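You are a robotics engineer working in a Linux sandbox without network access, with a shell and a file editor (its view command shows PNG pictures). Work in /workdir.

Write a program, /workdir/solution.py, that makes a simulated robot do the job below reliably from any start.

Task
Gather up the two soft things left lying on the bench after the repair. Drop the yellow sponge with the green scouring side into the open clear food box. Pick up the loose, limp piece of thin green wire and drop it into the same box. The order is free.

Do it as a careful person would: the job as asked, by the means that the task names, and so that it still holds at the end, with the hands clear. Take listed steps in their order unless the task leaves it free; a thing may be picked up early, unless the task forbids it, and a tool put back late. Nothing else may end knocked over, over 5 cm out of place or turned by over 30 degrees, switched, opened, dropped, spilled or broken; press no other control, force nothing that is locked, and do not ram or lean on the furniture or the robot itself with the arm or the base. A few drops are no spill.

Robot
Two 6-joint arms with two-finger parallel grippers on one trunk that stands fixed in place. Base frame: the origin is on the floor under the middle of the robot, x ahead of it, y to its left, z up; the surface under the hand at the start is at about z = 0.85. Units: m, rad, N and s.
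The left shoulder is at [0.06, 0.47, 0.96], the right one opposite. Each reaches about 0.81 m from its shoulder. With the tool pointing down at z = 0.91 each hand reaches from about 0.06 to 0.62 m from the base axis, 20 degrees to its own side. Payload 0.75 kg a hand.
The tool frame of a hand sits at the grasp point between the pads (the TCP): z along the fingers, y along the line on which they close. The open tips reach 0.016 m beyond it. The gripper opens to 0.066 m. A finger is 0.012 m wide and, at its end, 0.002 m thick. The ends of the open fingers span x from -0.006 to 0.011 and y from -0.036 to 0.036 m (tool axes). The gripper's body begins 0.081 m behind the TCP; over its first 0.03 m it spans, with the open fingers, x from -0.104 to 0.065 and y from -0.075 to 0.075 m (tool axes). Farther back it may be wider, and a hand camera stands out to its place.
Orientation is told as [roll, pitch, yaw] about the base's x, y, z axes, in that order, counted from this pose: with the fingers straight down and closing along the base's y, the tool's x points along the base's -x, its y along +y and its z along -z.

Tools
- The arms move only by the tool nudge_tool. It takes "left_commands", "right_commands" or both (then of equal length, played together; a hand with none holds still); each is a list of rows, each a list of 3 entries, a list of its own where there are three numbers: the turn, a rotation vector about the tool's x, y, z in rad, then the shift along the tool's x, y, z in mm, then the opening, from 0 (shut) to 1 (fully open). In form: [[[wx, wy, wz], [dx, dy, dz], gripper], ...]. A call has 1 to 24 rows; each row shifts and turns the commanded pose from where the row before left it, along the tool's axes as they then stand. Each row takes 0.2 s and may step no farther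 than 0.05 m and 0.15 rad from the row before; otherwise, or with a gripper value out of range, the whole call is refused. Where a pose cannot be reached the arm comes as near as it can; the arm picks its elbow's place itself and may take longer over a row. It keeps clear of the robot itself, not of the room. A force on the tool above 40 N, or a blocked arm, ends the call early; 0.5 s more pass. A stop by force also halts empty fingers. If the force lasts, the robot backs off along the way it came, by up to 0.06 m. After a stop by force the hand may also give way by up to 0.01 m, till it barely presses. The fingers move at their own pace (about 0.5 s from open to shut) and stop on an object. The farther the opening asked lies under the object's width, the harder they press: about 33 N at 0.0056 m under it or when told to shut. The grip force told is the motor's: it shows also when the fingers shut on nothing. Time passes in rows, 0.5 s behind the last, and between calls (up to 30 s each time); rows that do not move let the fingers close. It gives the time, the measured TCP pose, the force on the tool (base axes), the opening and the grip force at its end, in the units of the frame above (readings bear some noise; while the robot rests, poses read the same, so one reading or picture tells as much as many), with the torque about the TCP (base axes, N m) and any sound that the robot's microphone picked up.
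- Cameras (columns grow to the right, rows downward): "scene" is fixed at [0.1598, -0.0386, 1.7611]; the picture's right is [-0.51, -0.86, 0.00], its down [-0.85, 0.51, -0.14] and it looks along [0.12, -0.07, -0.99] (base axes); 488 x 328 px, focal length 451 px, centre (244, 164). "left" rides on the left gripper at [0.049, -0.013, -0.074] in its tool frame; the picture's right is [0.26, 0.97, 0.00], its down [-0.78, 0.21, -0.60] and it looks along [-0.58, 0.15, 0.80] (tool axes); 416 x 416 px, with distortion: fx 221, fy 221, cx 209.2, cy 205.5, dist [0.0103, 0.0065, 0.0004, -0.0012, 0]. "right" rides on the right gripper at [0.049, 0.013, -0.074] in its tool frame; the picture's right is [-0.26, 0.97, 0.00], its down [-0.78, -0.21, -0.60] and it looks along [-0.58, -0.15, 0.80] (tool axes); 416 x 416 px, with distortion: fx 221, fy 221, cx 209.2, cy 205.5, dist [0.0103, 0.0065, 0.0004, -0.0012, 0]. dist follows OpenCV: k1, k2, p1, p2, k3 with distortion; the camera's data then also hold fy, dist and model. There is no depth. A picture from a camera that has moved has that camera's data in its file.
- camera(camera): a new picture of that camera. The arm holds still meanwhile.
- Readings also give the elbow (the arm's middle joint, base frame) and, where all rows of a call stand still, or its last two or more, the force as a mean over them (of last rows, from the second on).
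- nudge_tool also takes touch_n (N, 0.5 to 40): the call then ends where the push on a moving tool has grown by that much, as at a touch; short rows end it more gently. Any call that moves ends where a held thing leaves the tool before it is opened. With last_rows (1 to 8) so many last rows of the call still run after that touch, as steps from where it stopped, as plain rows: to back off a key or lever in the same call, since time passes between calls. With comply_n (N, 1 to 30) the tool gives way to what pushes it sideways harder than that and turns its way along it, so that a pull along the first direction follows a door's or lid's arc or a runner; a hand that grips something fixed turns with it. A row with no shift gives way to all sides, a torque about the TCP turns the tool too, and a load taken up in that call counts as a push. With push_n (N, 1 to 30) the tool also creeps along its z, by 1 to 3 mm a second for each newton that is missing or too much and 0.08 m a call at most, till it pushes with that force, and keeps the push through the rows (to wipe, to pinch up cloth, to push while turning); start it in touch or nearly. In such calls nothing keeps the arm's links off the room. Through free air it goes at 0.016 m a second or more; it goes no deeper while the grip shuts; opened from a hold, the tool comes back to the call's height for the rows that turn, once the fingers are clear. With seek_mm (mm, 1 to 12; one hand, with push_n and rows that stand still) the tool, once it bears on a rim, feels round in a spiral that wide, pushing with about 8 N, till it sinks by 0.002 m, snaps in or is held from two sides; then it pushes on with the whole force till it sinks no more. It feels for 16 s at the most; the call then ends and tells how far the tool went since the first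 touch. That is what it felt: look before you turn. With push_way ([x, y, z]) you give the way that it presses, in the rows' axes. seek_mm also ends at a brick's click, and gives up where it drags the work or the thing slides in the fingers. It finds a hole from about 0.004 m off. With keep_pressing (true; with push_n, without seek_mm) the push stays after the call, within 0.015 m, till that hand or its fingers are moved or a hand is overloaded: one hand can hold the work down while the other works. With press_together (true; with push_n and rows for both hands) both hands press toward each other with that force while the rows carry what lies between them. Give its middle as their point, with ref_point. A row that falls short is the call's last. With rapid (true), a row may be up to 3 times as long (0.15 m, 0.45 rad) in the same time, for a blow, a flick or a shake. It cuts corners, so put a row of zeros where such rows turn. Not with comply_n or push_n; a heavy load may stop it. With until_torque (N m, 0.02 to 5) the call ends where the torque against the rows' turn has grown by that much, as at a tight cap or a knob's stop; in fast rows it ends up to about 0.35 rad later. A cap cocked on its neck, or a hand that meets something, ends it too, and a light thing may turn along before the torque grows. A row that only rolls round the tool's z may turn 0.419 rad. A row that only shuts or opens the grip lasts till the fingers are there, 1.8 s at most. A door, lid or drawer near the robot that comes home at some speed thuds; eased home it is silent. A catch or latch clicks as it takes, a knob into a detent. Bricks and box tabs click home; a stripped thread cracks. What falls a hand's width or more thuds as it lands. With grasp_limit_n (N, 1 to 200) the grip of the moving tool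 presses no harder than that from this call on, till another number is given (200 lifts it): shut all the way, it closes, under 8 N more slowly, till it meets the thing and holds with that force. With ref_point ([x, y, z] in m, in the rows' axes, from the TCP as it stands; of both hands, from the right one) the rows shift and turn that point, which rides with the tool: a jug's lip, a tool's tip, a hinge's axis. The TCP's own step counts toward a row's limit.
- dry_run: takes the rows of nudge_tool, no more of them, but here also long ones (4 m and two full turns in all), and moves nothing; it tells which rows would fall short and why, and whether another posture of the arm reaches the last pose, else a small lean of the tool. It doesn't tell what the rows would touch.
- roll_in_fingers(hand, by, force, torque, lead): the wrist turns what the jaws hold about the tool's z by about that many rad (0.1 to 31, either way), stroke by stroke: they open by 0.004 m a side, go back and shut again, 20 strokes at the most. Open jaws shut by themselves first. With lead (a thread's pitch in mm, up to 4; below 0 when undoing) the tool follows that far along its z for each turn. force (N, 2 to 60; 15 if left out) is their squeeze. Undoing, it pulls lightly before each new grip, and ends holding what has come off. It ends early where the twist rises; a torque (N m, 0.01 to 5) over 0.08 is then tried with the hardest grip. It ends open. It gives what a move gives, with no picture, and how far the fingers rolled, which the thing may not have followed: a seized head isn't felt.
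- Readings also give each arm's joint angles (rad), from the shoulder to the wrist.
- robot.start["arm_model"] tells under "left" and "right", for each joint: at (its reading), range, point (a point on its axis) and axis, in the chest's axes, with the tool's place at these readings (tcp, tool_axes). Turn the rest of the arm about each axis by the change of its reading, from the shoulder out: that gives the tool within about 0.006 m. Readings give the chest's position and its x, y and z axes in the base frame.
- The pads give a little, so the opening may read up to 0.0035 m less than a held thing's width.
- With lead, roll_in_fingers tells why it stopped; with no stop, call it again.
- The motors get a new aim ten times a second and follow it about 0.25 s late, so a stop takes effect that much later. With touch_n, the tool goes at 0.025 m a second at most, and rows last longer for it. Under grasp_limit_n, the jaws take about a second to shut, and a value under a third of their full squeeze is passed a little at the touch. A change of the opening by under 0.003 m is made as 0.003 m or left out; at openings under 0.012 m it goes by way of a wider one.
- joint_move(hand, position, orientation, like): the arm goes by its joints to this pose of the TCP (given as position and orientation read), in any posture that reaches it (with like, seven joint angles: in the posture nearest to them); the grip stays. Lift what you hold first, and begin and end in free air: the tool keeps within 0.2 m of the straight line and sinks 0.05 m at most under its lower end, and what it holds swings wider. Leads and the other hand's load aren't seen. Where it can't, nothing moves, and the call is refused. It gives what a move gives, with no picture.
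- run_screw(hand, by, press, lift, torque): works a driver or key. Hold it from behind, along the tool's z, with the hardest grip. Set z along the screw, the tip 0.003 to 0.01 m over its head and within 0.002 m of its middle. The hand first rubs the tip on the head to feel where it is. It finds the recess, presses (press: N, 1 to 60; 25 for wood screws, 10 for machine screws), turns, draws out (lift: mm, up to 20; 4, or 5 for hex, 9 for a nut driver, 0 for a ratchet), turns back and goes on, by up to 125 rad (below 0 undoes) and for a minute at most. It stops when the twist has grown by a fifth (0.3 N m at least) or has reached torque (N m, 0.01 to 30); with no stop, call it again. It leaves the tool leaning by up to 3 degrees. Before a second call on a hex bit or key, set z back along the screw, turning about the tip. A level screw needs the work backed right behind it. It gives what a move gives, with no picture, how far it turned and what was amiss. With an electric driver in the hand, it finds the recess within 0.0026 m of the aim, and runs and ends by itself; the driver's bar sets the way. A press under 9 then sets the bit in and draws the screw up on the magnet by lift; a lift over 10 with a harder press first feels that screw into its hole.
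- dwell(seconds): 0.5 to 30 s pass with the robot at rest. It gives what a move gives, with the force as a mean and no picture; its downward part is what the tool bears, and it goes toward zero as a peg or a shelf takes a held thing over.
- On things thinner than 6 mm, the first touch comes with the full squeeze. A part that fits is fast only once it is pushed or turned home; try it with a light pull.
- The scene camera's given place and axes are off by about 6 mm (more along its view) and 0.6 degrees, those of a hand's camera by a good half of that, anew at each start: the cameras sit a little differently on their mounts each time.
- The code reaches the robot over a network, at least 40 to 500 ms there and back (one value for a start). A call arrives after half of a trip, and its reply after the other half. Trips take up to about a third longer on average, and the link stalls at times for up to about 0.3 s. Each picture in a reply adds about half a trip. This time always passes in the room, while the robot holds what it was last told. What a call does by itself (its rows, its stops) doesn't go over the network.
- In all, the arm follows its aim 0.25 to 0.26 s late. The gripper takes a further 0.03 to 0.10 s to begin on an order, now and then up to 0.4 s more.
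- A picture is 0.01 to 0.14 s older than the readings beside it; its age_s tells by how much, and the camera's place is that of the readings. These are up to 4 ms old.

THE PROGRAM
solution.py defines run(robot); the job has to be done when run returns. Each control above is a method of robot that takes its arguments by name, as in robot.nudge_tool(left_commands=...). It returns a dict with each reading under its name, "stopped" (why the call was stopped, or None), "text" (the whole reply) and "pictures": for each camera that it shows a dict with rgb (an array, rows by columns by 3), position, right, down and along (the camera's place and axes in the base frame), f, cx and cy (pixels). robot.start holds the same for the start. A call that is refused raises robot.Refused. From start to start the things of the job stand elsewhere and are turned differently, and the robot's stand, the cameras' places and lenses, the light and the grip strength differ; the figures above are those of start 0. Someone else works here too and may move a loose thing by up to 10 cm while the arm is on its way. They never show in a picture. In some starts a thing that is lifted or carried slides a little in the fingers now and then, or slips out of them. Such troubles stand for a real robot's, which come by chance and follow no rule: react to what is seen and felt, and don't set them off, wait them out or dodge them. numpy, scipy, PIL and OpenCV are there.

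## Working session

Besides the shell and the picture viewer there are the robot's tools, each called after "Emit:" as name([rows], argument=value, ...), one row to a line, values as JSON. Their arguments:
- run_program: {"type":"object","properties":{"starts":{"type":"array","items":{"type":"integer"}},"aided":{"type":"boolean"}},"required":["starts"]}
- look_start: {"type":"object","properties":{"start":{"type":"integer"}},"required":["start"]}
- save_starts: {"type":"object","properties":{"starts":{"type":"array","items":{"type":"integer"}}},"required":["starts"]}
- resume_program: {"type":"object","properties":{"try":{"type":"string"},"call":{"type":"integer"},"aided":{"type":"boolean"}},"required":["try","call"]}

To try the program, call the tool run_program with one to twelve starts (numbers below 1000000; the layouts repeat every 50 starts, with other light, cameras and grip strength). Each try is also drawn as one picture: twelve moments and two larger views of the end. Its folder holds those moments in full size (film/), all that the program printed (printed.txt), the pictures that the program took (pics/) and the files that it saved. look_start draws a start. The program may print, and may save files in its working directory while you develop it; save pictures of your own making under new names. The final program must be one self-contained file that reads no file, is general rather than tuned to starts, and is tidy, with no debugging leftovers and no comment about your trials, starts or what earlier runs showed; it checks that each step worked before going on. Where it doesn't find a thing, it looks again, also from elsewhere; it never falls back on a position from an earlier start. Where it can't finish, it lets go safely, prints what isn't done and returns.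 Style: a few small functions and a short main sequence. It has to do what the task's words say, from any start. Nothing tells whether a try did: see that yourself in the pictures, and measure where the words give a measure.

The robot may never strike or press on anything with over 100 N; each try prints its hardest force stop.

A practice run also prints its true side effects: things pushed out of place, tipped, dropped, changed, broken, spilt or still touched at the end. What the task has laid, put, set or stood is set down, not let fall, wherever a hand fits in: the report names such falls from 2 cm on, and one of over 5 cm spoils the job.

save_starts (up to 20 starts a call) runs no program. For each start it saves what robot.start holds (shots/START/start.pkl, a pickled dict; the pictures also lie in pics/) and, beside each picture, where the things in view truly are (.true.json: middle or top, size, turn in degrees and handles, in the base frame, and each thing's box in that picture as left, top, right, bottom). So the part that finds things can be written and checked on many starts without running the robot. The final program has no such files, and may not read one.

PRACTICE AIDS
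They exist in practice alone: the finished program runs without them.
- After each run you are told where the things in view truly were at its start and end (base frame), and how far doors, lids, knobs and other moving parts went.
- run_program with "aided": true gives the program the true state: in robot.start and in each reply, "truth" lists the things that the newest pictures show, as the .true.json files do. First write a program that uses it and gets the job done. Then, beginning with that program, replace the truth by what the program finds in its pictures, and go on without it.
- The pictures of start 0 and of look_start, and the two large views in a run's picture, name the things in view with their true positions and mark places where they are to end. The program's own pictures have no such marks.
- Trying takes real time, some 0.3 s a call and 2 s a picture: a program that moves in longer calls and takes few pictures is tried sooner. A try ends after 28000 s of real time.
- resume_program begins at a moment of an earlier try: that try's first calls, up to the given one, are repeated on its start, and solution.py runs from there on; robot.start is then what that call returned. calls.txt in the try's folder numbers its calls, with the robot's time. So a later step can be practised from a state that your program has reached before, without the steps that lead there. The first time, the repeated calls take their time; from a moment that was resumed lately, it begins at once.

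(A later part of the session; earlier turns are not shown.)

```bash
cd /workdir/dev; cat p1.py
```

```text
"""Gathers the green wire and the sponge from the bench into the clear food box.

The scene camera tells roughly where things are; the camera of the working hand
guides the last centimetres. After each drop the box is inspected from above, and
whatever is not in it yet is looked for and fetched again.
"""
from collections import namedtuple
from contextlib import suppress

import cv2
import numpy as np
from scipy.optimize import least_squares
from scipy.signal import fftconvolve
from scipy.spatial.transform import Rotation

BENCH = 0.85
WORK_AREA = np.array([[0.18, -0.64], [0.72, 0.36]])
BOX_SIZE = np.array([0.162, 0.090, 0.060])
BOX_CORNER, BOX_TAPER = 0.026, 0.009
SPONGE_SIZES = np.array([[0.090, 0.060, 0.032], [0.090, 0.032, 0.060], [0.060, 0.032, 0.090]])
SPONGE_CORNER = 0.007
WIRE_LENGTH = 0.115

OPEN, SPONGE_SQUEEZE, CANT = 0.066, 0.020, 0.18
LEAST_GRIP = 0.55
FINGER_TIP = np.array([0.002, 0.0, 0.016])
TIP_CORNERS = np.array([[0.008, -0.033, 0.016], [0.008, 0.033, 0.016]])
HAND_LENGTH = 0.2
ARM_LENGTH = 0.578      # shoulder to wrist; on a straighter arm, friction reads as a large force
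PICK_RANGE, MOST_LEAN = 0.64, 0.62
TRAVEL_HEIGHT = BENCH + 0.145
SEARCH_SPOTS = [(0.45, 0.4), (0.48, 0.17), (0.38, 0.0)]
ATTEMPTS = 16

UP = np.array([0.0, 0.0, 1.0])
LEVEL = Rotation.identity()
DOWN = Rotation.from_euler("y", np.pi)

# top: middle of the upper face; tilt: how far the hand's readings are turned off
# the truth there; score: how well the outline matched.
Solid = namedtuple("Solid", "top yaw size tilt score")


# ---------------------------------------------------------------- geometry

def norm(vectors):
    return np.linalg.norm(vectors, axis=-1)


def wrap(angle, period=2 * np.pi):
    return (angle + period / 2) % period - period / 2


def turn(yaw):
    return Rotation.from_rotvec(yaw * UP)


def local(solid, points):
    """Points in the solid's own axes, counted from the middle of its top."""
    return turn(-solid.yaw).apply(points - solid.top)


def outside(points, size, corner):
    """Signed distance of points from a centred, rounded rectangle."""
    beyond = np.abs(points[..., :2]) - size[:2] / 2 + corner
    return norm(np.maximum(beyond, 0)) + np.minimum(beyond.max(-1), 0) - corner


def outline(size, corner, spacing=0.004):
    """Points along a centred, rounded rectangle, and their outward normals."""
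    angles = np.linspace(0, 2 * np.pi, 40, endpoint=False) + np.pi / 40
    normals = np.c_[np.cos(angles), np.sin(angles), 0 * angles]
    ring = np.sign(normals) * (size / 2 - corner) + corner * normals
    ring = np.vstack([ring, ring[:1]])
    way = np.r_[0, np.cumsum(norm(np.diff(ring, axis=0)))]
    stops = np.arange(0, way[-1], spacing)
    points = np.array([np.interp(stops, way, column) for column in ring.T]).T
    normals = np.cross(np.roll(points, -1, 0) - np.roll(points, 1, 0), UP)
    return points, normals / norm(normals)[:, None]


def direction(points):
    """Yaw of the line that fits the points best."""
    axis = np.linalg.svd(points[:, :2] - points[:, :2].mean(0), full_matrices=False)[2][0]
    return np.arctan2(axis[1], axis[0])


def middle_of(points):
    return (points.min(0) + points.max(0)) / 2


def area_round(point, reach):
    return point[:2] + [[-reach], [reach]]


def lies_in(area, point):
    return np.all(point[:2] > area[0]) and np.all(point[:2] < area[1])


# ---------------------------------------------------------------- seeing

class View:
    """A picture, balanced so that the bench is white, with its camera's geometry.

    A hand camera's view has the TCP as its pivot: its true axes are turned about
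    that point by a tilt that the readings do not show.
    """

    def __init__(self, picture, pivot=None):
        rgb = np.asarray(picture["rgb"], np.float32)
        grey = rgb.mean(-1)
        self.rgb = rgb / np.median(rgb[grey >= 0.7 * np.percentile(grey, 92)], axis=0).clip(1)
        self.grey = self.rgb.mean(-1)
        self.origin = np.array(picture["position"], float)
        self.axes = np.array([picture["right"], picture["down"], picture["along"]], float)
        self.focal = picture["f"]
        self.matrix = np.array([[self.focal, 0, picture["cx"] - 0.5],
                                [0, picture.get("fy", self.focal), picture["cy"] - 0.5], [0, 0, 1]])
        self.distortion = np.array(picture.get("dist", np.zeros(5)), float)
        self.on_hand = pivot is not None
        self.pivot = pivot if self.on_hand else self.origin

    def eye(self, tilt):
        return self.pivot + tilt.apply(self.origin - self.pivot)

    def pixels(self, points, tilt=LEVEL):
        seen = (points.reshape(-1, 3) - self.eye(tilt)) @ tilt.apply(self.axes).T
        flat = (seen[:, :2] / seen[:, 2:].clip(1e-6)).clip(-3, 3)
        square = (flat ** 2).sum(1, keepdims=True)
        k1, k2, p1, p2, k3 = self.distortion
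        flat = (flat * (1 + k1 * square + k2 * square ** 2 + k3 * square ** 3
                        + 2 * flat @ [[p2], [p1]]) + square * [p2, p1])
        return (flat @ self.matrix[:2, :2] + self.matrix[:2, 2]).reshape(*points.shape[:-1], 2)

    def rays(self, pixels):
        flat = cv2.undistortPoints(np.array(pixels, float).reshape(-1, 1, 2), self.matrix, self.distortion)
        return np.c_[flat[:, 0], np.ones(len(flat))] @ self.axes

    def on_plane(self, pixels, height, tilt=LEVEL):
        rays, eye = tilt.apply(self.rays(pixels)), self.eye(tilt)
        return eye + rays * (height - eye[2]) / np.minimum(rays[:, 2:], -1e-3)

    def sample(self, image, points, tilt=LEVEL):
        """The image's values at a 2-D array of points; 0 outside the picture."""
        return cv2.remap(image, self.pixels(points, tilt).astype(np.float32), None, cv2.INTER_LINEAR)

    def pixel_size(self, point):
        return norm(point - self.origin) / self.focal


def square(width):
    return np.ones((int(width), int(width)), np.uint8)


def fit_solid(view, pixels, guess, corner, taper=0.0):
    """Fits an upright solid, narrower by `taper` at its foot, to pixels of its silhouette.

    Returns it and each pixel's distance from the fitted silhouette, in pixels.
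    """
    rays, pixel = view.rays(pixels), view.pixel_size(guess.top)
    depths = np.linspace(0, 1, 9)[:, None, None]
    slack = np.array([0.012, 0.05, 0.05]) if view.on_hand else np.array([0.003, 1e-4, 1e-4])

    def solid_at(x):
        return guess._replace(top=x[:3], yaw=x[5], tilt=Rotation.from_rotvec([x[3], x[4], 0]))

    def misfit(solid):
        eye = local(solid, view.eye(solid.tilt))
        ways = (turn(-solid.yaw) * solid.tilt).apply(rays)
        cuts = eye - ways * (depths * solid.size[2] + eye[2]) / ways[:, 2:]
        return (outside(cuts, solid.size, corner) + taper * depths[..., 0]).min(0) / pixel

    def residuals(x):
        errors = misfit(solid_at(x))
        damped = errors / (1 + errors ** 2) ** 0.3
        return np.r_[damped * np.sqrt(80 / len(errors)), (x[2:5] - [BENCH + guess.size[2], 0, 0]) / slack]

    start = np.r_[guess.top, guess.tilt.as_rotvec()[:2], guess.yaw]
    solid = solid_at(least_squares(residuals, start, x_scale=[1, 1, 1, 10, 10, 10], max_nfev=30).x)
    return solid, np.abs(misfit(solid))


def sponge_mask(view):
    """Broad patches of the sponge's green or yellow."""
    red, green, blue = cv2.split(cv2.GaussianBlur(view.rgb, (0, 0), 0.7))
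    coloured = (green - np.minimum(red, blue) > 0.17 * (green + 0.2)) & (green > 0.72 * red) & (green > blue)
    closed = cv2.morphologyEx(coloured.astype(np.uint8), cv2.MORPH_CLOSE, square(3))
    return cv2.morphologyEx(closed, cv2.MORPH_OPEN, square(11 if view.on_hand else 5))


def find_sponge(view):
    """The sponge, on whichever face it lies, or None."""
    mask = sponge_mask(view)
    black = ((view.grey < 0.33) & (cv2.dilate(mask, square(5)) == 0)).astype(np.uint8)
    hidden = cv2.dilate(black, square(9), borderValue=1)
    found = []
    for contour in cv2.findContours(mask, cv2.RETR_EXTERNAL, cv2.CHAIN_APPROX_NONE)[0]:
        pixels = contour[:, 0]
        patch = view.on_plane(pixels, BENCH + SPONGE_SIZES[0, 2])
        middle, sides, angle = cv2.minAreaRect(patch[:, :2].astype(np.float32))
        edge = pixels[hidden[pixels[:, 1], pixels[:, 0]] == 0]
        inner = view.rgb[cv2.erode(cv2.drawContours(0 * mask, [contour], 0, 1, cv2.FILLED), square(3)) > 0]
        green = inner[:, 1] > 1.15 * inner[:, 0]
        plain = green.mean() > 0.3 or inner[:, 1].std() < 0.13 * inner[:, 1].mean()
        if not (lies_in(WORK_AREA, np.array(middle)) and min(sides) > 0.024 and 0.05 < max(sides) < 0.25
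                and plain and len(edge) > 0.35 * len(pixels)):
            continue
        edge = edge[::1 + len(edge) // 150]
        for size, trust in zip(SPONGE_SIZES, (1, 0.85, 0.7)):
            for yaw in np.radians(angle) + np.array([0, np.pi / 2]):
                guess = Solid(np.r_[middle, BENCH + size[2]], yaw, size, LEVEL, 0)
                sponge, errors = fit_solid(view, edge, guess, SPONGE_CORNER)
                oddness = np.hypot((sponge.top[2] - guess.top[2]) / 0.06, sponge.tilt.magnitude() / 0.4)
                match = np.exp(-errors ** 2 / 4).mean() / (1 + oddness ** 2)
                found.append(sponge._replace(score=trust * match * (1 if green.any() else 0.8)))
    best = max(found, key=lambda sponge: sponge.score, default=None)
    return best if best and best.score > 0.4 else None


def without_glints(view):
    opened = cv2.morphologyEx(view.grey, cv2.MORPH_OPEN, square(3))
    return cv2.GaussianBlur(opened, (0, 0), 0.9 if view.on_hand else 0.6)


def box_guesses(view, area, count=6, cell=0.003):
    """Likely places of the box: where all quarters of its rim are darker inside than outside."""
    half = 33
    xs, ys = (np.arange(low - half * cell, high + half * cell, cell) for low, high in area.T)
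    grid = np.stack(np.meshgrid(xs, ys, [BENCH + BOX_SIZE[2]], indexing="ij"), -1)[:, :, 0]
    grey = view.sample(without_glints(view), grid)
    slope = np.array(np.gradient(cv2.GaussianBlur(grey, (0, 0), 0.8)))
    slope *= cv2.erode((grey > 0.55).astype(np.uint8), square(3))
    slope -= [cv2.GaussianBlur(part, (0, 0), 3) for part in slope]
    slope /= np.hypot(*slope) + 0.015
    points, normals = outline(BOX_SIZE, BOX_CORNER, cell)
    quarters = 2 * (points[:, 0] > 0) + (points[:, 1] > 0)
    yaws, scores = np.arange(0, np.pi, np.pi / 36), []
    for yaw in yaws:
        stencils = np.zeros((4, 2, 2 * half + 1, 2 * half + 1), np.float32)
        rows, columns = (half - np.round(turn(yaw).apply(points)[:, :2] / cell).astype(int)).T
        stencils[quarters, :, rows, columns] = turn(yaw).apply(normals)[:, :2]
        scores.append(np.sqrt(fftconvolve(slope[None], stencils, "valid", axes=(2, 3)).sum(1).clip(0)).sum(0))
    best, yaws = np.max(scores, 0), yaws[np.argmax(scores, 0)]
    peaks = np.argwhere(best == cv2.dilate(best, square(7)))
    peaks = sorted(map(tuple, peaks), key=lambda peak: -best[peak])[:count]
    return [Solid(grid[half:, half:][peak], yaws[peak], BOX_SIZE, LEVEL, 0) for peak in peaks]


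def box_silhouette(view, box):
    """The box's silhouette as points in the plane of its rim, and their outward normals."""
    rim, normals = outline(BOX_SIZE, BOX_CORNER)
    eye = local(box, view.eye(box.tilt))
    foot = rim - BOX_TAPER * normals - BOX_SIZE[2] * UP
    foot = eye + (foot - eye) * eye[2] / (eye[2] + BOX_SIZE[2])
    points = np.where(((foot - rim) * normals).sum(1, keepdims=True) > 0, foot, rim)
    return turn(box.yaw).apply(points) + box.top, turn(box.yaw).apply(normals)


def refine_box(view, box):
    """Draws the box's silhouette onto the steps in brightness near it, and scores the match.

    The clear plastic darkens the white bench and lightens the dark floor beyond its edge.
    """
    smooth = without_glints(view)
    clean = sponge_mask(view) == 0
    polarity = sum(sign * cv2.erode((clean & ground).astype(np.float32), square(5), borderValue=0)
                   for sign, ground in ((1, smooth > 0.5), (-1, (smooth > 0.2) & (smooth < 0.6))))

    def steps_at(offsets):
        points, normals = box_silhouette(view, box)
        across = points[:, None] + offsets[:, None] * normals[:, None]
        reach = np.maximum(1.5 * view.pixel_size(points), 0.0015)[:, None, None] * normals[:, None]
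        far_in, inner, outer, far_out = (view.sample(smooth, across + k * reach, box.tilt) for k in (-3, -1, 1, 3))
        sign = view.sample(polarity, across, box.tilt)
        shading = (sign * (far_out - outer)).clip(0) + (sign * (inner - far_in)).clip(0)
        return across, sign * (outer - inner) - shading / 2

    for span in (0.012, 0.008, 0.005, 0.003, 0.003):
        offsets = np.arange(-span, span, 0.0005)
        across, steps = steps_at(offsets)
        steps = (np.roll(steps, 1, 0) + steps + np.roll(steps, -1, 0)) / 3 * (steps != 0)
        edge = across[np.arange(len(across)), np.argmax(steps * np.exp(-(offsets / span) ** 2), axis=1)]
        edge = edge[steps.max(1) > 0.015]
        if len(edge) < 15:
            return box._replace(score=0)
        box = fit_solid(view, view.pixels(edge, box.tilt), box, BOX_CORNER, BOX_TAPER)[0]
    return box._replace(score=np.clip(steps_at(np.zeros(1))[1] / 0.05, -1, 1).mean())


def find_box(view, area=WORK_AREA):
    box = max((refine_box(view, guess) for guess in box_guesses(view, area)), key=lambda box: box.score)
    return box if box.score > 0.47 else None


def wire_strands(view):
    """Pixels of each thin green line on a bright ground, the most telling first."""
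    scale = 3 if view.on_hand else 1
    rgb = cv2.GaussianBlur(view.rgb, (0, 0), 0.7) if view.on_hand else view.rgb
    ground = cv2.morphologyEx(rgb, cv2.MORPH_CLOSE, square(5 * scale))
    ridge = 1 - rgb[..., 0] / ground[..., 0].clip(0.01)
    tint = cv2.GaussianBlur(rgb[..., 1] - rgb[..., 0], (0, 0), 0.7)
    tint -= cv2.blur(cv2.morphologyEx(cv2.blur(tint, (3, 3)), cv2.MORPH_OPEN, square(15)), (5, 5)).clip(-0.05)
    line = (ridge > 0.12) & (tint > 0.013 * scale) & (ground.min(-1) > 0.45)
    line &= cv2.dilate(sponge_mask(view), square(5)) == 0
    clutter = (view.rgb.max(-1) < 0.42) | (rgb[..., 0] - rgb[..., 1] > 0.15)
    count, labels = cv2.connectedComponents(cv2.dilate(line.astype(np.uint8), square(7)))
    strands = []
    for label in np.flatnonzero(np.bincount(labels[line], minlength=count) >= 10):
        strand, border = line & (labels == label), ~line & (labels == label)
        if clutter[border].mean() < 0.12 and np.median(tint[strand]) > 0.02 * scale:
            strands.append(strand)
    strands.sort(key=lambda strand: -(ridge * tint)[strand].sum())
    return [np.argwhere(strand)[:, ::-1] for strand in strands]


def find_wire(view, area=WORK_AREA):
    """Points along the wire on the bench, or None."""
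    for pixels in wire_strands(view):
        points = view.on_plane(pixels, BENCH)
        span = norm(np.ptp(points, axis=0))
        if lies_in(area, middle_of(points)) and 0.35 * WIRE_LENGTH < span < 1.6 * WIRE_LENGTH:
            return points[np.unique(np.round(points / 0.002), axis=0, return_index=True)[1]]
    return None
```

```bash
cd /workdir/dev; cat p2.py; cat build.sh; cat tail.py; cat xh.py; cat x4.py
```

```text
def sponge_corners(sponge):
    corners = np.mgrid[-0.5:1, -0.5:1, -1:1].reshape(3, -1).T * sponge.size
    return turn(sponge.yaw).apply(corners) + sponge.top


def beyond_rim(box, points):
    return outside(local(box, points), BOX_SIZE, BOX_CORNER)


def sponge_is_in(view, box):
    sponge = find_sponge(view)
    if sponge is None:
        return False
    middle = view.pivot + (box.tilt * sponge.tilt.inv()).apply(sponge_corners(sponge).mean(0) - view.pivot)
    return beyond_rim(box, middle) < -0.018 and middle[2] < box.top[2] - 0.008


def wire_is_in(view, box):
    for pixels in wire_strands(view):
        on_floor = beyond_rim(box, view.on_plane(pixels, box.top[2] - BOX_SIZE[2] + 0.004, box.tilt))
        at_rim = beyond_rim(box, view.on_plane(pixels, box.top[2], box.tilt))
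        if np.median(on_floor) < -0.011 and np.minimum(on_floor, at_rim).max() < 0:
            return True
    return False


def finger_corner(view, corner, other):
    """The pixel of the open fingertip's corner that should be at `corner`, or None if it is unclear."""
    corner, other = view.pixels(np.array([corner, other]))
    column, row = np.round(corner).astype(int) - 34
    inward = (other - corner) / norm(other - corner)
    window = cv2.resize(view.rgb[row:row + 68, column:column + 68], None, fx=4, fy=4)
    dark = window.mean(-1) < (np.percentile(window, 3) + np.percentile(window, 80)) / 2
    labels = cv2.connectedComponents((dark & (window[..., 1] - window[..., 0] < 0.06)).astype(np.uint8))[1]
    outer = 0 if inward[0] > 0 else -1
    finger = labels == 1 + np.argmax(np.bincount(labels[:, outer], minlength=2)[1:])
    if finger.mean() < 0.03 or finger[0].any() or finger[:, -1 - outer].any():
        return None
    pixels = (np.argwhere(finger)[:, ::-1] + 0.5) / 4 - 0.5 + [column, row]
    return pixels[np.argmax(pixels @ (inward - [0, 1.2]))]


def true_eye(view, corners, pixels):
    """Where the camera has to be to show the two corners at these pixels."""
    across = [np.eye(3) - np.outer(ray, ray) / (ray @ ray) for ray in view.rays(pixels)]
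    eye = np.linalg.solve(sum(across), sum(a @ corner for a, corner in zip(across, corners)))
    fits = norm(across[0] @ (eye - corners[0])) < 0.001 and norm(eye - view.origin) < 0.018
    return eye if fits else view.origin


# ---------------------------------------------------------------- moving

class Setback(Exception):
    """A step did not work; the attempt has to be made anew."""


def rotation_of(pose):
    return Rotation.from_euler("zxy", pose[3:]) * DOWN


def rotation_of_camera(picture):
    return Rotation.from_matrix(np.transpose([picture["right"], picture["down"], picture["along"]]))


def tcp_of(pose):
    return pose[:3] + rotation_of(pose).apply(HAND_LENGTH * UP)


class Arm:
    """One arm. A pose is the wrist's position, the tool's yaw, and its lean about x and y."""

    def __init__(self, robot, side):
        self.robot, self.side = robot, side
        self.outward = 1 if side == "left" else -1
        self.shoulder = np.array([0.06, 0.47 * self.outward, 0.96])
        self.read(robot.start)
        self.aim, self.opening, self.pick_pose = self.pose, OPEN, None
        picture = robot.start["pictures"][side]
        self.camera_offset = self.rotation.inv().apply(picture["position"] - self.position)
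        self.camera_rotation = self.rotation.inv() * rotation_of_camera(picture)
        self.corner_pixels = [], []

    def read(self, reply):
        self.position = np.array(reply[self.side + "_position"])
        self.rotation = Rotation.from_euler("xyz", reply[self.side + "_orientation"]) * DOWN
        self.pose = self.pose_of(self.position, self.rotation)
        self.joints = reply[self.side + "_joint angles"]
        self.gap, self.grip = reply[self.side + "_finger_gap"], reply[self.side + "_grasp_force"]

    def pose_of(self, position, rotation):
        yaw, *lean = (rotation * DOWN.inv()).as_euler("zxy")
        yaw = wrap(yaw + 0.6 * self.outward) - 0.6 * self.outward
        return np.r_[position - rotation.apply(HAND_LENGTH * UP), yaw, lean]

    def place(self, offset, tilt=LEVEL):
        """Where points given in the tool's axes are."""
        return self.position + (tilt * self.rotation).apply(offset)

    def distance(self, points):
        return norm((points - self.shoulder)[..., :2])

    def bearing(self, point):
        return np.arctan2(*(point - self.shoulder)[1::-1])

    def holds(self):
        return self.grip > LEAST_GRIP and self.opening < OPEN

    def reach(self, point, heading, offset=(0, 0, 0), tilt=LEVEL, near=None, roll_cost=3, roll=0):
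        """The most upright pose that brings `offset` (tool axes) to `point`, and its cost.

        The fingers close across `heading`, with the yaw nearest to `near` or to the arm's bearing.
        """
        near = self.bearing(point) if near is None else near
        rolls, pitches = np.radians(np.mgrid[-50:51, -50:51].reshape(2, -1))
        yaws = np.full_like(rolls, near + wrap(heading - near, np.pi))
        rotations = Rotation.from_euler("xyz", np.c_[rolls, pitches, yaws]) * DOWN
        positions, rotations = point - rotations.apply(offset), tilt.inv() * rotations
        lack = norm(positions - rotations.apply(HAND_LENGTH * UP) - self.shoulder) - ARM_LENGTH
        costs = pitches ** 2 + roll_cost * (rolls - roll) ** 2 + 1000 * lack.clip(0)
        best = np.argmin(costs)
        return self.pose_of(positions[best], rotations[best]), costs[best]

    def rows_to(self, aim, step, rest):
        """Even rows from the commanded pose to `aim`, with `rest` still ones after them."""
        change = aim - self.aim
        swing = norm(change[4:])
        count = 1 + int(max((norm(change[:3]) + HAND_LENGTH * swing) / step, (abs(change[3]) + swing) / 0.14))
        poses = [self.aim + change * min(1, k / count) for k in range(count + rest + 1)]
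        return [[(rotation_of(a).inv() * rotation_of(b)).as_rotvec().tolist(),
                 (1000 * rotation_of(a).inv().apply(tcp_of(b) - tcp_of(a))).tolist(), self.opening / OPEN]
                for a, b in zip(poses, poses[1:])]

    def play(self, rows, **options):
        """Returns why the rows ended early, or None."""
        for first in range(0, len(rows), 24):
            reply = self.robot.nudge_tool(**{self.side + "_commands": rows[first:first + 24]}, **options)
            self.read(reply)
            if reply["stopped"] or "out of reach" in reply["text"]:
                self.aim = self.pose
                return reply["stopped"] or f"the {self.side} arm fell short"
        return None

    def go(self, aim, step=0.03, rest=0, **options):
        """Moves the commanded pose to `aim`. A soft load may be reported lost while it is still held."""
        for _ in range(8):
            trouble = self.play(self.rows_to(aim, step, rest), **options)
            if trouble is None:
                self.aim = aim
                return
            if not ("left the tool" in trouble and self.holds()):
                break
        raise Setback(trouble)

    def close_in(self, point, offset, tilt=LEVEL, within=0.001):
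        """Brings `offset` (tool axes) down to `point`.

        Shoulder and elbow stick when they reverse, so they only sink; the wrist steers.
        """
        for _ in range(8):
            x, y, z = point - self.place(offset, tilt)
            if np.hypot(x, y) < within and z > -0.002:
                return
            sink = min(0.75 * z, -0.002) if z <= -0.002 else 0
            self.go(self.aim + [0, 0, sink, 0, y / HAND_LENGTH, -x / HAND_LENGTH], 0.012)

    def set_opening(self, opening, rest=0, **options):
        self.opening = opening
        self.play(self.rows_to(self.aim, 1, rest), **options)

    def rise(self, height=TRAVEL_HEIGHT):
        """Goes straight up to that height, leaning over where the arm gets too short."""
        if tcp_of(self.aim)[2] < height - 0.005:
            pose = self.aim + np.r_[(height - tcp_of(self.aim)[2]) * UP, 0, 0, 0]
            if norm(pose[:3] - self.shoulder) > ARM_LENGTH:
                pose = self.reach(tcp_of(pose), self.aim[3], near=self.aim[3], roll_cost=1)[0]
            self.go(pose, 0.02)

    def return_to_pick(self):
        """Goes back down to where the last load was picked up."""
        if norm((self.pose - self.pick_pose)[:2]) > 0.04:
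            self.rise()
            self.go(self.reach(np.r_[tcp_of(self.pick_pose)[:2], TRAVEL_HEIGHT], self.pick_pose[3],
                               near=self.pick_pose[3])[0])
        self.go(self.pick_pose, 0.015)

    def work_on_bench(self, *openings):
        """Feels for the bench, and sets these openings with the fingertips resting on it."""
        self.go(self.aim, rest=8, push_n=3)
        for opening in openings:
            self.set_opening(opening, rest=5, push_n=3)
        self.aim = np.r_[self.pose[:3] - 0.008 * UP, self.aim[3:]]

    def park(self):
        """Goes out of the scene camera's way; the move by joints sets the commanded pose exactly."""
        position, orientation = [0.24, 0.56 * self.outward, BENCH + 0.25], [0, 0, -0.3 * self.outward]
        if norm(self.position - position) > 0.05:
            self.rise()
            self.opening = OPEN
            self.go(self.pose_of(position, turn(orientation[2]) * DOWN), 0.04)
            self.read(self.robot.joint_move(hand=self.side, position=position, orientation=orientation,
                                            like=self.joints))

    def look(self):
        """A view of the hand camera, corrected by the open fingertips for how it sits on its mount."""
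        picture = self.robot.camera(camera=self.side)["pictures"][self.side]
        self.rotation = rotation_of_camera(picture) * self.camera_rotation.inv()
        self.position = picture["position"] - self.rotation.apply(self.camera_offset)
        view, corners = View(picture, self.position), self.place(TIP_CORNERS)
        if self.gap > OPEN - 0.001 and self.position[2] > BENCH + 0.08:
            for seen, corner, other in zip(self.corner_pixels, corners, corners[::-1]):
                pixel = finger_corner(view, corner, other)
                seen += [] if pixel is None else [pixel]
        if all(self.corner_pixels):
            view.origin = true_eye(view, corners, [np.median(seen, axis=0) for seen in self.corner_pixels])
        return view

    def look_at(self, point, heading, distance):
        """Brings the open hand over a point and takes a view from there."""
        self.rise()
        self.opening = OPEN
        self.go(self.reach(point, heading, (-0.22 * distance, 0, distance), roll_cost=1)[0])
        return self.look()


# ---------------------------------------------------------------- looking for things

def look_from_above(robot):
    return View(robot.camera(camera="scene")["pictures"]["scene"])


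def search(name, find, arms):
    """Looks round the bench with the hands for what the scene camera does not show."""
    for arm in arms:
        for x, y in SEARCH_SPOTS:
            spot = np.array([x, y * arm.outward, BENCH])
            found = find(arm.look_at(spot, arm.bearing(spot), 0.19))
            if found is not None:
                arm.park()
                return found
        arm.park()
    raise Setback(f"the {name} is not to be seen")


def inspect(arm, rough):
    """Looks into the box; returns the view and the box as this hand sees it in this posture."""
    for distance in (0.115, 0.14, 0.095):
        view = arm.look_at(rough.top, rough.yaw, distance)
        box = find_box(view, area_round(rough.top, 0.04))
        if box and abs(wrap(box.yaw - rough.yaw, np.pi)) < 0.15:
            return view, box._replace(yaw=arm.pose[3] + wrap(box.yaw - arm.pose[3], np.pi))
    raise Setback("the box is not where it was")


def wire_at_fingers(arm):
    """Whether the hand camera shows the wire's blue-green at a fingertip."""
    view = arm.look()
    red, green, blue = cv2.split(view.rgb)
    pixels = np.argwhere((green - red > 0.1) & (blue - red > 0.05))[:, None, ::-1]
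    tips = arm.place([FINGER_TIP + [x, y, 0] for x in (-0.006, 0, 0.006) for y in (-arm.gap / 2, arm.gap / 2)])
    return np.sum(norm(pixels - view.pixels(tips)).min(1) < 10) > 10


def free_spot(scene, box, arms, cell=0.005):
    """A place on the bare bench that both arms reach well."""
    grid = np.mgrid[0.15:0.6:cell, -0.3:0.3:cell, BENCH:1:1][..., 0].transpose(1, 2, 0)
    bare = scene.sample(cv2.erode(scene.rgb.min(-1), square(3)), grid) > 0.5
    bare &= beyond_rim(box, grid.reshape(-1, 3)).reshape(bare.shape) > 0.01
    room = cell * cv2.distanceTransform(bare.astype(np.uint8), cv2.DIST_L2, 5)
    costs = np.max([arm.distance(grid) for arm in arms], axis=0) + 5 * (0.07 - room).clip(0)
    return grid[np.unravel_index(np.argmin(costs), costs.shape)]


# ---------------------------------------------------------------- picking up

def see_sponge(view, expected, within=0.015):
    sponge = find_sponge(view)
    if sponge is None or norm((sponge.top - expected.top)[:2]) > within:
        raise Setback("the sponge is not where it was")
    return sponge


def straddle(arm, sponge, box):
    """Lowers the open fingers round the sponge, which all but fills them.

    The hand is canted: the finger farther from the box goes down first and nudges the
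    sponge along, so that the other one clears its edge. Then the hand is set straight.
    """
    yaw = arm.pose[3] + wrap(sponge.yaw - arm.pose[3], np.pi)
    across = turn(yaw).apply([0, 1, 0])
    side = np.copysign(1, across @ (sponge.top - box.top))
    tip = FINGER_TIP + [0, side * OPEN / 2, 0]

    def beside(gap, height):
        return sponge.top + side * (SPONGE_SIZES[0, 1] / 2 + gap) * across + height * UP

    arm.go(arm.reach(beside(0.007, 0.045), yaw, tip, sponge.tilt, yaw, 30, -side * CANT)[0])
    for height in (0.02, -0.007):
        sponge = see_sponge(arm.look(), sponge)
        arm.close_in(beside(0.007, height), tip, sponge.tilt, 0.002)
    for gap, height in ((-0.004, -0.008), (-0.007, -0.022)):
        arm.close_in(beside(gap, height), tip, sponge.tilt, 0.002)
    straight = arm.reach(beside(-0.004, -0.022), yaw, tip, sponge.tilt, yaw, 30)[0]
    arm.go(arm.aim + straight - arm.pose, 0.02)
    return see_sponge(arm.look(), sponge, 0.025)


def pick_sponge(arm, sponge, box):
    """Grips the sponge across its width and lifts it; returns its corners in the tool's axes."""
    sponge = straddle(arm, see_sponge(arm.look_at(sponge.top, sponge.yaw, 0.13), sponge, 0.05), box)
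    held = (sponge.tilt * arm.rotation).inv().apply(sponge_corners(sponge) - arm.position)
    arm.set_opening(sponge.size[1] - SPONGE_SQUEEZE)
    arm.pick_pose = arm.pose
    arm.rise()
    if not arm.holds():
        raise Setback("the fingers missed the sponge")
    return held - [0, held[:, 1].mean(), 0]


def stretch_of(wire, index):
    """The middle and the direction of the stretch of wire round one of its points."""
    around = wire[norm(wire - wire[index]) < 0.01]
    return around.mean(0), direction(around)


def wire_grasp(wire, box):
    """The stretch to pinch: near the wire's middle, and clear of the box."""
    farthest = norm(wire[:, None] - wire).max(1)
    return stretch_of(wire, np.argmin(farthest + 2 * (0.035 - beyond_rim(box, wire)).clip(0)))


def see_wire(view, expected, within=0.015):
    wire = find_wire(view, area_round(expected, 0.08))
    if wire is None or norm(wire - expected).min() > within:
        raise Setback("the wire is not where it was")
    return wire


def pick_wire(arm, wire, box):
    """Pinches the wire and lifts it; returns points in the tool's axes where it may be, flat or hanging."""
    point, heading = wire_grasp(wire, box)
    wire = see_wire(arm.look_at(point, heading, 0.14), point, 0.05)
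    point, heading = wire_grasp(wire, box)
    along, across, _ = turn(-heading).apply(wire - point).T
    arm.opening = 0.016
    arm.go(arm.reach(point + 0.045 * UP, heading, FINGER_TIP, near=arm.pose[3])[0])
    for clearance in (0.014, 0.012):
        wire = see_wire(arm.look(), point)
        point, _ = stretch_of(wire, np.argmin(norm(wire - point)))
        arm.close_in(point + clearance * UP, FINGER_TIP, within=0.002)
    arm.work_on_bench(0)
    shapes = np.r_[np.c_[along, across, 0 * along], np.c_[along, 0 * along, -np.abs(across)]]
    held = FINGER_TIP + (arm.rotation.inv() * turn(heading)).apply(shapes)
    arm.pick_pose = arm.pose
    arm.rise()
    if not wire_at_fingers(arm):
        raise Setback("the fingers missed the wire")
    return held


# ---------------------------------------------------------------- letting go

def hand_outline(opening):
    """Points on the fingers' flanks, the camera and the gripper's body, in the tool's axes."""
    back = np.linspace(0, 0.097, 25)
    flanks = [np.c_[x + widening * back, side * (opening / 2 + 0.003 + 0.4 * back), 0.016 - back]
              for side in (-1, 1) for x, widening in ((0.011, 0.2), (-0.006, -0.2))]
    body = [[x, y, -0.081] for x in (-0.104, 0, 0.065) for y in (-0.075, 0, 0.075)]
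    return np.vstack(flanks + [body, [0.07, 0, -0.06]])


def depth_of(held, rotation):
    """How far the load or the fingers reach down below the load's middle."""
    return -rotation.apply(np.vstack([held, TIP_CORNERS]) - middle_of(held))[:, 2].min()


def carry(arm, held, point, heading, tilt=LEVEL):
    """Brings the load well clear above a point, with its length along `heading`."""
    height = 0.07
    for _ in range(2):
        pose = arm.reach(point + height * UP, heading + direction(held), middle_of(held), tilt, heading)[0]
        height = 0.04 + depth_of(held, rotation_of(pose))
    arm.go(pose, 0.02)
    if not arm.holds():
        raise Setback("the load has slipped out of the fingers")


def set_down(arm, held, spot, heading):
    """Lays the load on the bench."""
    carry(arm, held, spot + 0.06 * UP, arm.bearing(spot) + wrap(heading - arm.bearing(spot), np.pi))
    arm.close_in(spot + depth_of(held, arm.rotation) * UP, middle_of(held), within=0.006)
    arm.set_opening(min(arm.opening + 0.03, OPEN), rest=2)


def drop_in(arm, held, box):
    """Lowers the load into the box as far as the opening hand fits, and lets it go."""
    opening, middle = min(arm.opening + 0.026, OPEN), middle_of(held)
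    hand = (turn(-box.yaw) * box.tilt * arm.rotation).apply(hand_outline(opening) - middle)
    over_rim = outside(hand, BOX_SIZE, BOX_CORNER) > -0.006
    depth = depth_of(held, box.tilt * arm.rotation)
    for height in (depth + 0.01, max(0.002 - hand[over_rim, 2].min(), depth + 0.01 - BOX_SIZE[2])):
        arm.close_in(box.top + height * UP, middle, box.tilt, 0.002)
    arm.set_opening(opening, rest=2)


def empty_hand(arm):
    """Leaves the hand raised and empty; returns whether it was empty already.

    A pinched wire may cling to a fingertip; shutting and opening on the bench strips it off.
    """
    was_empty = not arm.holds()
    if not was_empty:
        arm.return_to_pick()
        arm.set_opening(min(arm.opening + 0.03, OPEN), rest=2)
    for _ in range(5):
        arm.rise()
        if arm.pick_pose is None or not wire_at_fingers(arm):
            arm.pick_pose = None
            break
        was_empty, arm.opening = False, 0.03
        arm.return_to_pick()
        arm.work_on_bench(0, 0.03)
    return was_empty


# ---------------------------------------------------------------- the job

Item = namedtuple("Item", "name find middle pick is_in")
ITEMS = [Item("wire", find_wire, middle_of, pick_wire, wire_is_in),
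         Item("sponge", find_sponge, lambda sponge: sponge.top, pick_sponge, sponge_is_in)]


def drop_cost(arm, box):
    return arm.reach(box.top + 0.06 * UP, box.yaw, FINGER_TIP)[1]


def drops_well(arm, arms, box):
    """Whether this arm is upright enough over the box, or no arm is much better."""
    return drop_cost(arm, box) <= max(MOST_LEAN ** 2, 2 * min(drop_cost(each, box) for each in arms))


def same_place(box, other):
    return norm((box.top - other.top)[:2]) < 0.008 and abs(wrap(box.yaw - other.yaw, np.pi)) < 0.1


def deliver(arm, arms, held, scene, rough, box):
    """Drops the load in the box, following it if it is moved; returns where the scene shows the box.

    If only the other arm gets at the box, the load is laid down within its reach instead.
    """
    unmoved = False
    for _ in range(4):
        if not drops_well(arm, arms, rough):
            spot = free_spot(scene, rough, arms)
            set_down(arm, held, spot, arms[arms[0] is arm].bearing(spot))
            return None
        carry(arm, held, box.top, box.yaw, box.tilt)
        glimpse = refine_box(look_from_above(arm.robot), rough)
        if unmoved or (glimpse.score > 0.22 and same_place(glimpse, rough)):
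            drop_in(arm, held, box)
            return rough
        carry(arm, held, box.top + [0, 0.2 * arm.outward, 0], box.yaw, box.tilt)
        seen = find_box(look_from_above(arm.robot), area_round(rough.top, 0.12))
        if seen is None:
            break
        unmoved = same_place(seen, rough)
        shift, twist = np.r_[(seen.top - rough.top)[:2], 0], wrap(seen.yaw - rough.yaw, np.pi)
        box, rough = box._replace(top=box.top + shift, yaw=box.yaw + twist), seen
    raise Setback("the box is not where it was")


def astray(item, scene, box):
    """The thing, if the scene camera shows it outside the box."""
    thing = item.find(scene)
    return thing if thing is not None and beyond_rim(box, item.middle(thing)) > 0.005 else None


def fetch(item, arms, scene, rough):
    """One attempt at a thing; returns whether it is then seen in the box."""
    thing = astray(item, scene, rough)
    if thing is None:
        arm = min(arms, key=lambda arm: drop_cost(arm, rough))
        if item.is_in(*inspect(arm, rough)):
            return True
        arm.park()
        thing = search(item.name, item.find, arms)
        if beyond_rim(rough, item.middle(thing)) < -0.015:
            raise Setback(f"the {item.name} is in the box, but not well in")
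    spot = item.middle(thing)
    arm = min(arms, key=lambda arm: 100 * max(arm.distance(spot) - PICK_RANGE, 0) + min(drop_cost(arm, rough), 2))
    box = inspect(arm, rough)[1] if drops_well(arm, arms, rough) else rough
    rough = deliver(arm, arms, item.pick(arm, thing, box), scene, rough, box)
    return empty_hand(arm) and rough is not None and item.is_in(*inspect(arm, rough))


def clear_away(arms):
    for arm in arms:
        with suppress(Setback, arm.robot.Refused):
            empty_hand(arm)
        for _ in range(3):
            with suppress(Setback, arm.robot.Refused):
                arm.park()


def run(robot):
    arms = [Arm(robot, "right"), Arm(robot, "left")]
    left_out, tries = list(ITEMS), dict.fromkeys(ITEMS, 0)
    for _ in range(ATTEMPTS):
        try:
            clear_away(arms)
            scene = look_from_above(robot)
            box = find_box(scene) or search("box", find_box, arms)
            left_out = [item for item in ITEMS if item in left_out or astray(item, scene, box) is not None]
            if not left_out:
                break
            item = min(left_out, key=lambda item: tries[item] // 5)
            tries[item] += 1
            if fetch(item, arms, scene, box):
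                left_out.remove(item)
        except (Setback, robot.Refused) as setback:
            print("Starting over:", setback)
    clear_away(arms)
    for item in left_out:
        print(f"Not done: the {item.name} was not seen in the box.")
cd /workdir/dev; cat p1.py p2.py > core.py; if [ "$1" = final ]; then cp core.py ../solution.py; else cat core.py tail.py $1 > ../solution.py; fi; python3 -c "import sys; sys.path.insert(0,'/workdir'); import solution"


# ======================= development harness =======================
import pickle as _pk, sys as _sys, traceback as _tb
_LOG=[]; _TXT=[]; _TR={}
def _note(*a): _TXT.append(' '.join(str(x) for x in a))
def _fmt(o):
    if o is None: return 'None'
    if isinstance(o,Solid): return f"top{np.round(o.top*1000).astype(int)} yaw{np.degrees(o.yaw):.1f} tilt{np.round(np.degrees(o.tilt.as_rotvec()[:2]),1)} h{o.size[2]*1000:.0f} s{o.score:.2f}"
    if isinstance(o,np.ndarray) and o.ndim==2: return f"n{len(o)} mid{np.round(o.mean(0)*1000).astype(int)} span{norm(np.ptp(o,axis=0))*1000:.0f}"
    if isinstance(o,np.ndarray): return str(np.round(o*1000,1))
    return str(o)
def _caller():
    f=_sys._getframe(2); n=[]
    while f and f.f_code.co_name!='run' and f.f_code.co_name!='_run':
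        if not f.f_code.co_name.startswith(('_','<')) and f.f_code.co_name not in('go','play','look','nudge_tool','joint_move'): n.append(f.f_code.co_name)
        f=f.f_back
    return '<'.join(n[:2])
def _truth(r):
    for t in r.get('truth') or []:
        if t['name'] in('sponge','food box','green wire'):
            k=(tuple(t['centre']),t.get('yaw'),t.get('top_z'),t.get('tilt'))
            if _TR.get(t['name'])!=k: _TR[t['name']]=k; _note('      TRUE',t['name'],*[x for x in k if x is not None])
class _Proxy:
    def __init__(s,r): s.r=r; s.start=r.start; s.Refused=r.Refused; s.n=0; s.last=r.start; _truth(r.start)
    def camera(s,camera):
        r=s.r.camera(camera=camera); s.n+=1
        _LOG.append(dict(n=s.n,who=_caller(),cam=camera,pic=r['pictures'][camera],read={k:v for k,v in s.last.items() if k not in('pictures','text')},truth=r.get('truth')))
        _note(s.n,'PIC',len(_LOG)-1,camera,_caller()); _truth(r); return r
    def joint_move(s,**kw): return s._log(s.r.joint_move(**kw),kw['hand'])
    def nudge_tool(s,**kw): return s._log(s.r.nudge_tool(**kw),'left' if 'left_commands' in kw else 'right')
    def _log(s,r,d):
        s.n+=1; s.last=r
        _note(s.n,f"t{r['time_s']}",d[0],_caller(),np.round(np.array(r[d+'_position'])*1000,1),np.round(np.degrees(r[d+'_orientation'])).astype(int),'Fz',r[d+'_ft_force'][2],'gap',r[d+'_finger_gap'],r[d+'_grasp_force'],r['stopped'] or '',[l for l in r['text'].split('\n') if not l.startswith(('left_','right_','chest','time_s','right joints','left joints','truth'))] or ''); _truth(r); return r
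_DEPTH=[0]
def _wrap(name):
    f=globals()[name]
    def _g(*a,**k):
        _DEPTH[0]+=1
        try: o=f(*a,**k)
        finally: _DEPTH[0]-=1
        if not _DEPTH[0]:
            _note('    ',name,_fmt(o))
            if _LOG: _LOG[-1].setdefault('out',[]).append((name,tuple(o) if isinstance(o,Solid) else o))
        return o
    globals()[name]=_g
for _n in ('find_box','find_sponge','find_wire','refine_box','wire_at_fingers','free_spot','wire_is_in','sponge_is_in'):
    if _n in globals(): _wrap(_n)
ITEMS=[i._replace(find=globals()[i.find.__name__],is_in=globals()[i.is_in.__name__]) for i in ITEMS]
_print=print
def print(*a): _note('PRINT',*a)
_run=run
def run(robot):
    try: _run(_Proxy(robot))
    except Exception: _note(_tb.format_exc()); _print(_tb.format_exc()[-200:])
    _pk.dump(_LOG,open('log.pkl','wb')); open('notes.txt','w').write('\n'.join(_TXT)+'\n')

# ---- experiment helpers (resume friendly)
def _arms(robot):
    pics={s:robot.camera(camera=s)['pictures'][s] for s in('right','left')}
    robot.start=dict(robot.start,pictures=pics)
    return Arm(robot,'right'),Arm(robot,'left')
def _wire(): return _TR.get('green wire')
def _run(robot):
    arms=[Arm(robot,'right'),Arm(robot,'left')]; clear_away(arms); rs=np.random.RandomState(3)
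    scene=look_from_above(robot); box,sponge=find_box(scene),find_sponge(scene); out=[]; home=np.r_[sponge.top[:2],BENCH]
    mid=free_spot(scene,box,arms); arm=arms[0]
    f=lambda:f"{arm.gap*1000:.0f}/{arm.grip:.1f}"
    for k in range(12):
        g=''
        try:
            p0=np.array(_TR['sponge'][0]); n=len(_LOG)
            held=pick_sponge(arm,sponge,box); e=_LOG[-1]; fit=Solid(*e['out'][-1][1]); pre=Solid(*_LOG[-2]['out'][-1][1]); tr=[t for t in e['truth'] if t['name']=='sponge'][0]
            g=f"{arm.side[0]} pic{len(_LOG)-1} lean{np.degrees(arm.pick_pose[4:]).round().astype(int)} push{norm(np.array(tr['centre'])-p0)*1000:.0f} top{tr['top_z']} og{e['read'][arm.side+'_grasp_force']} s{pre.score:.2f}>{fit.score:.2f} dt{np.degrees((fit.tilt*pre.tilt.inv()).magnitude()):.0f} held{(middle_of(held)*1000).round().astype(int)} {f()} skew{(_TR['sponge'][2]-_TR['sponge'][0][2])*1000:.0f}"
            if k<7: spot,heading,nxt=home,rs.uniform(0,np.pi),arms[0]
            else: nxt=arms[arms[0] is arm]; spot,heading=mid,nxt.bearing(mid)
            set_down(arm,held,spot,heading); arm.rise()
            if nxt is not arm: arm.park()
            arm=nxt; sponge=Solid(spot+0.032*UP,heading,SPONGE_SIZES[0],LEVEL,1); out.append(g)
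        except Setback as e:
            out.append(f'ERR {arm.side[0]} pic{len(_LOG)-1} {g} '+str(e)[:90]); clear_away(arms); sponge=find_sponge(look_from_above(robot))
            if sponge is None: break
    open('res.txt','w').write('\n'.join(out)+'\n')
    clear_away(arms); look_from_above(robot)
```

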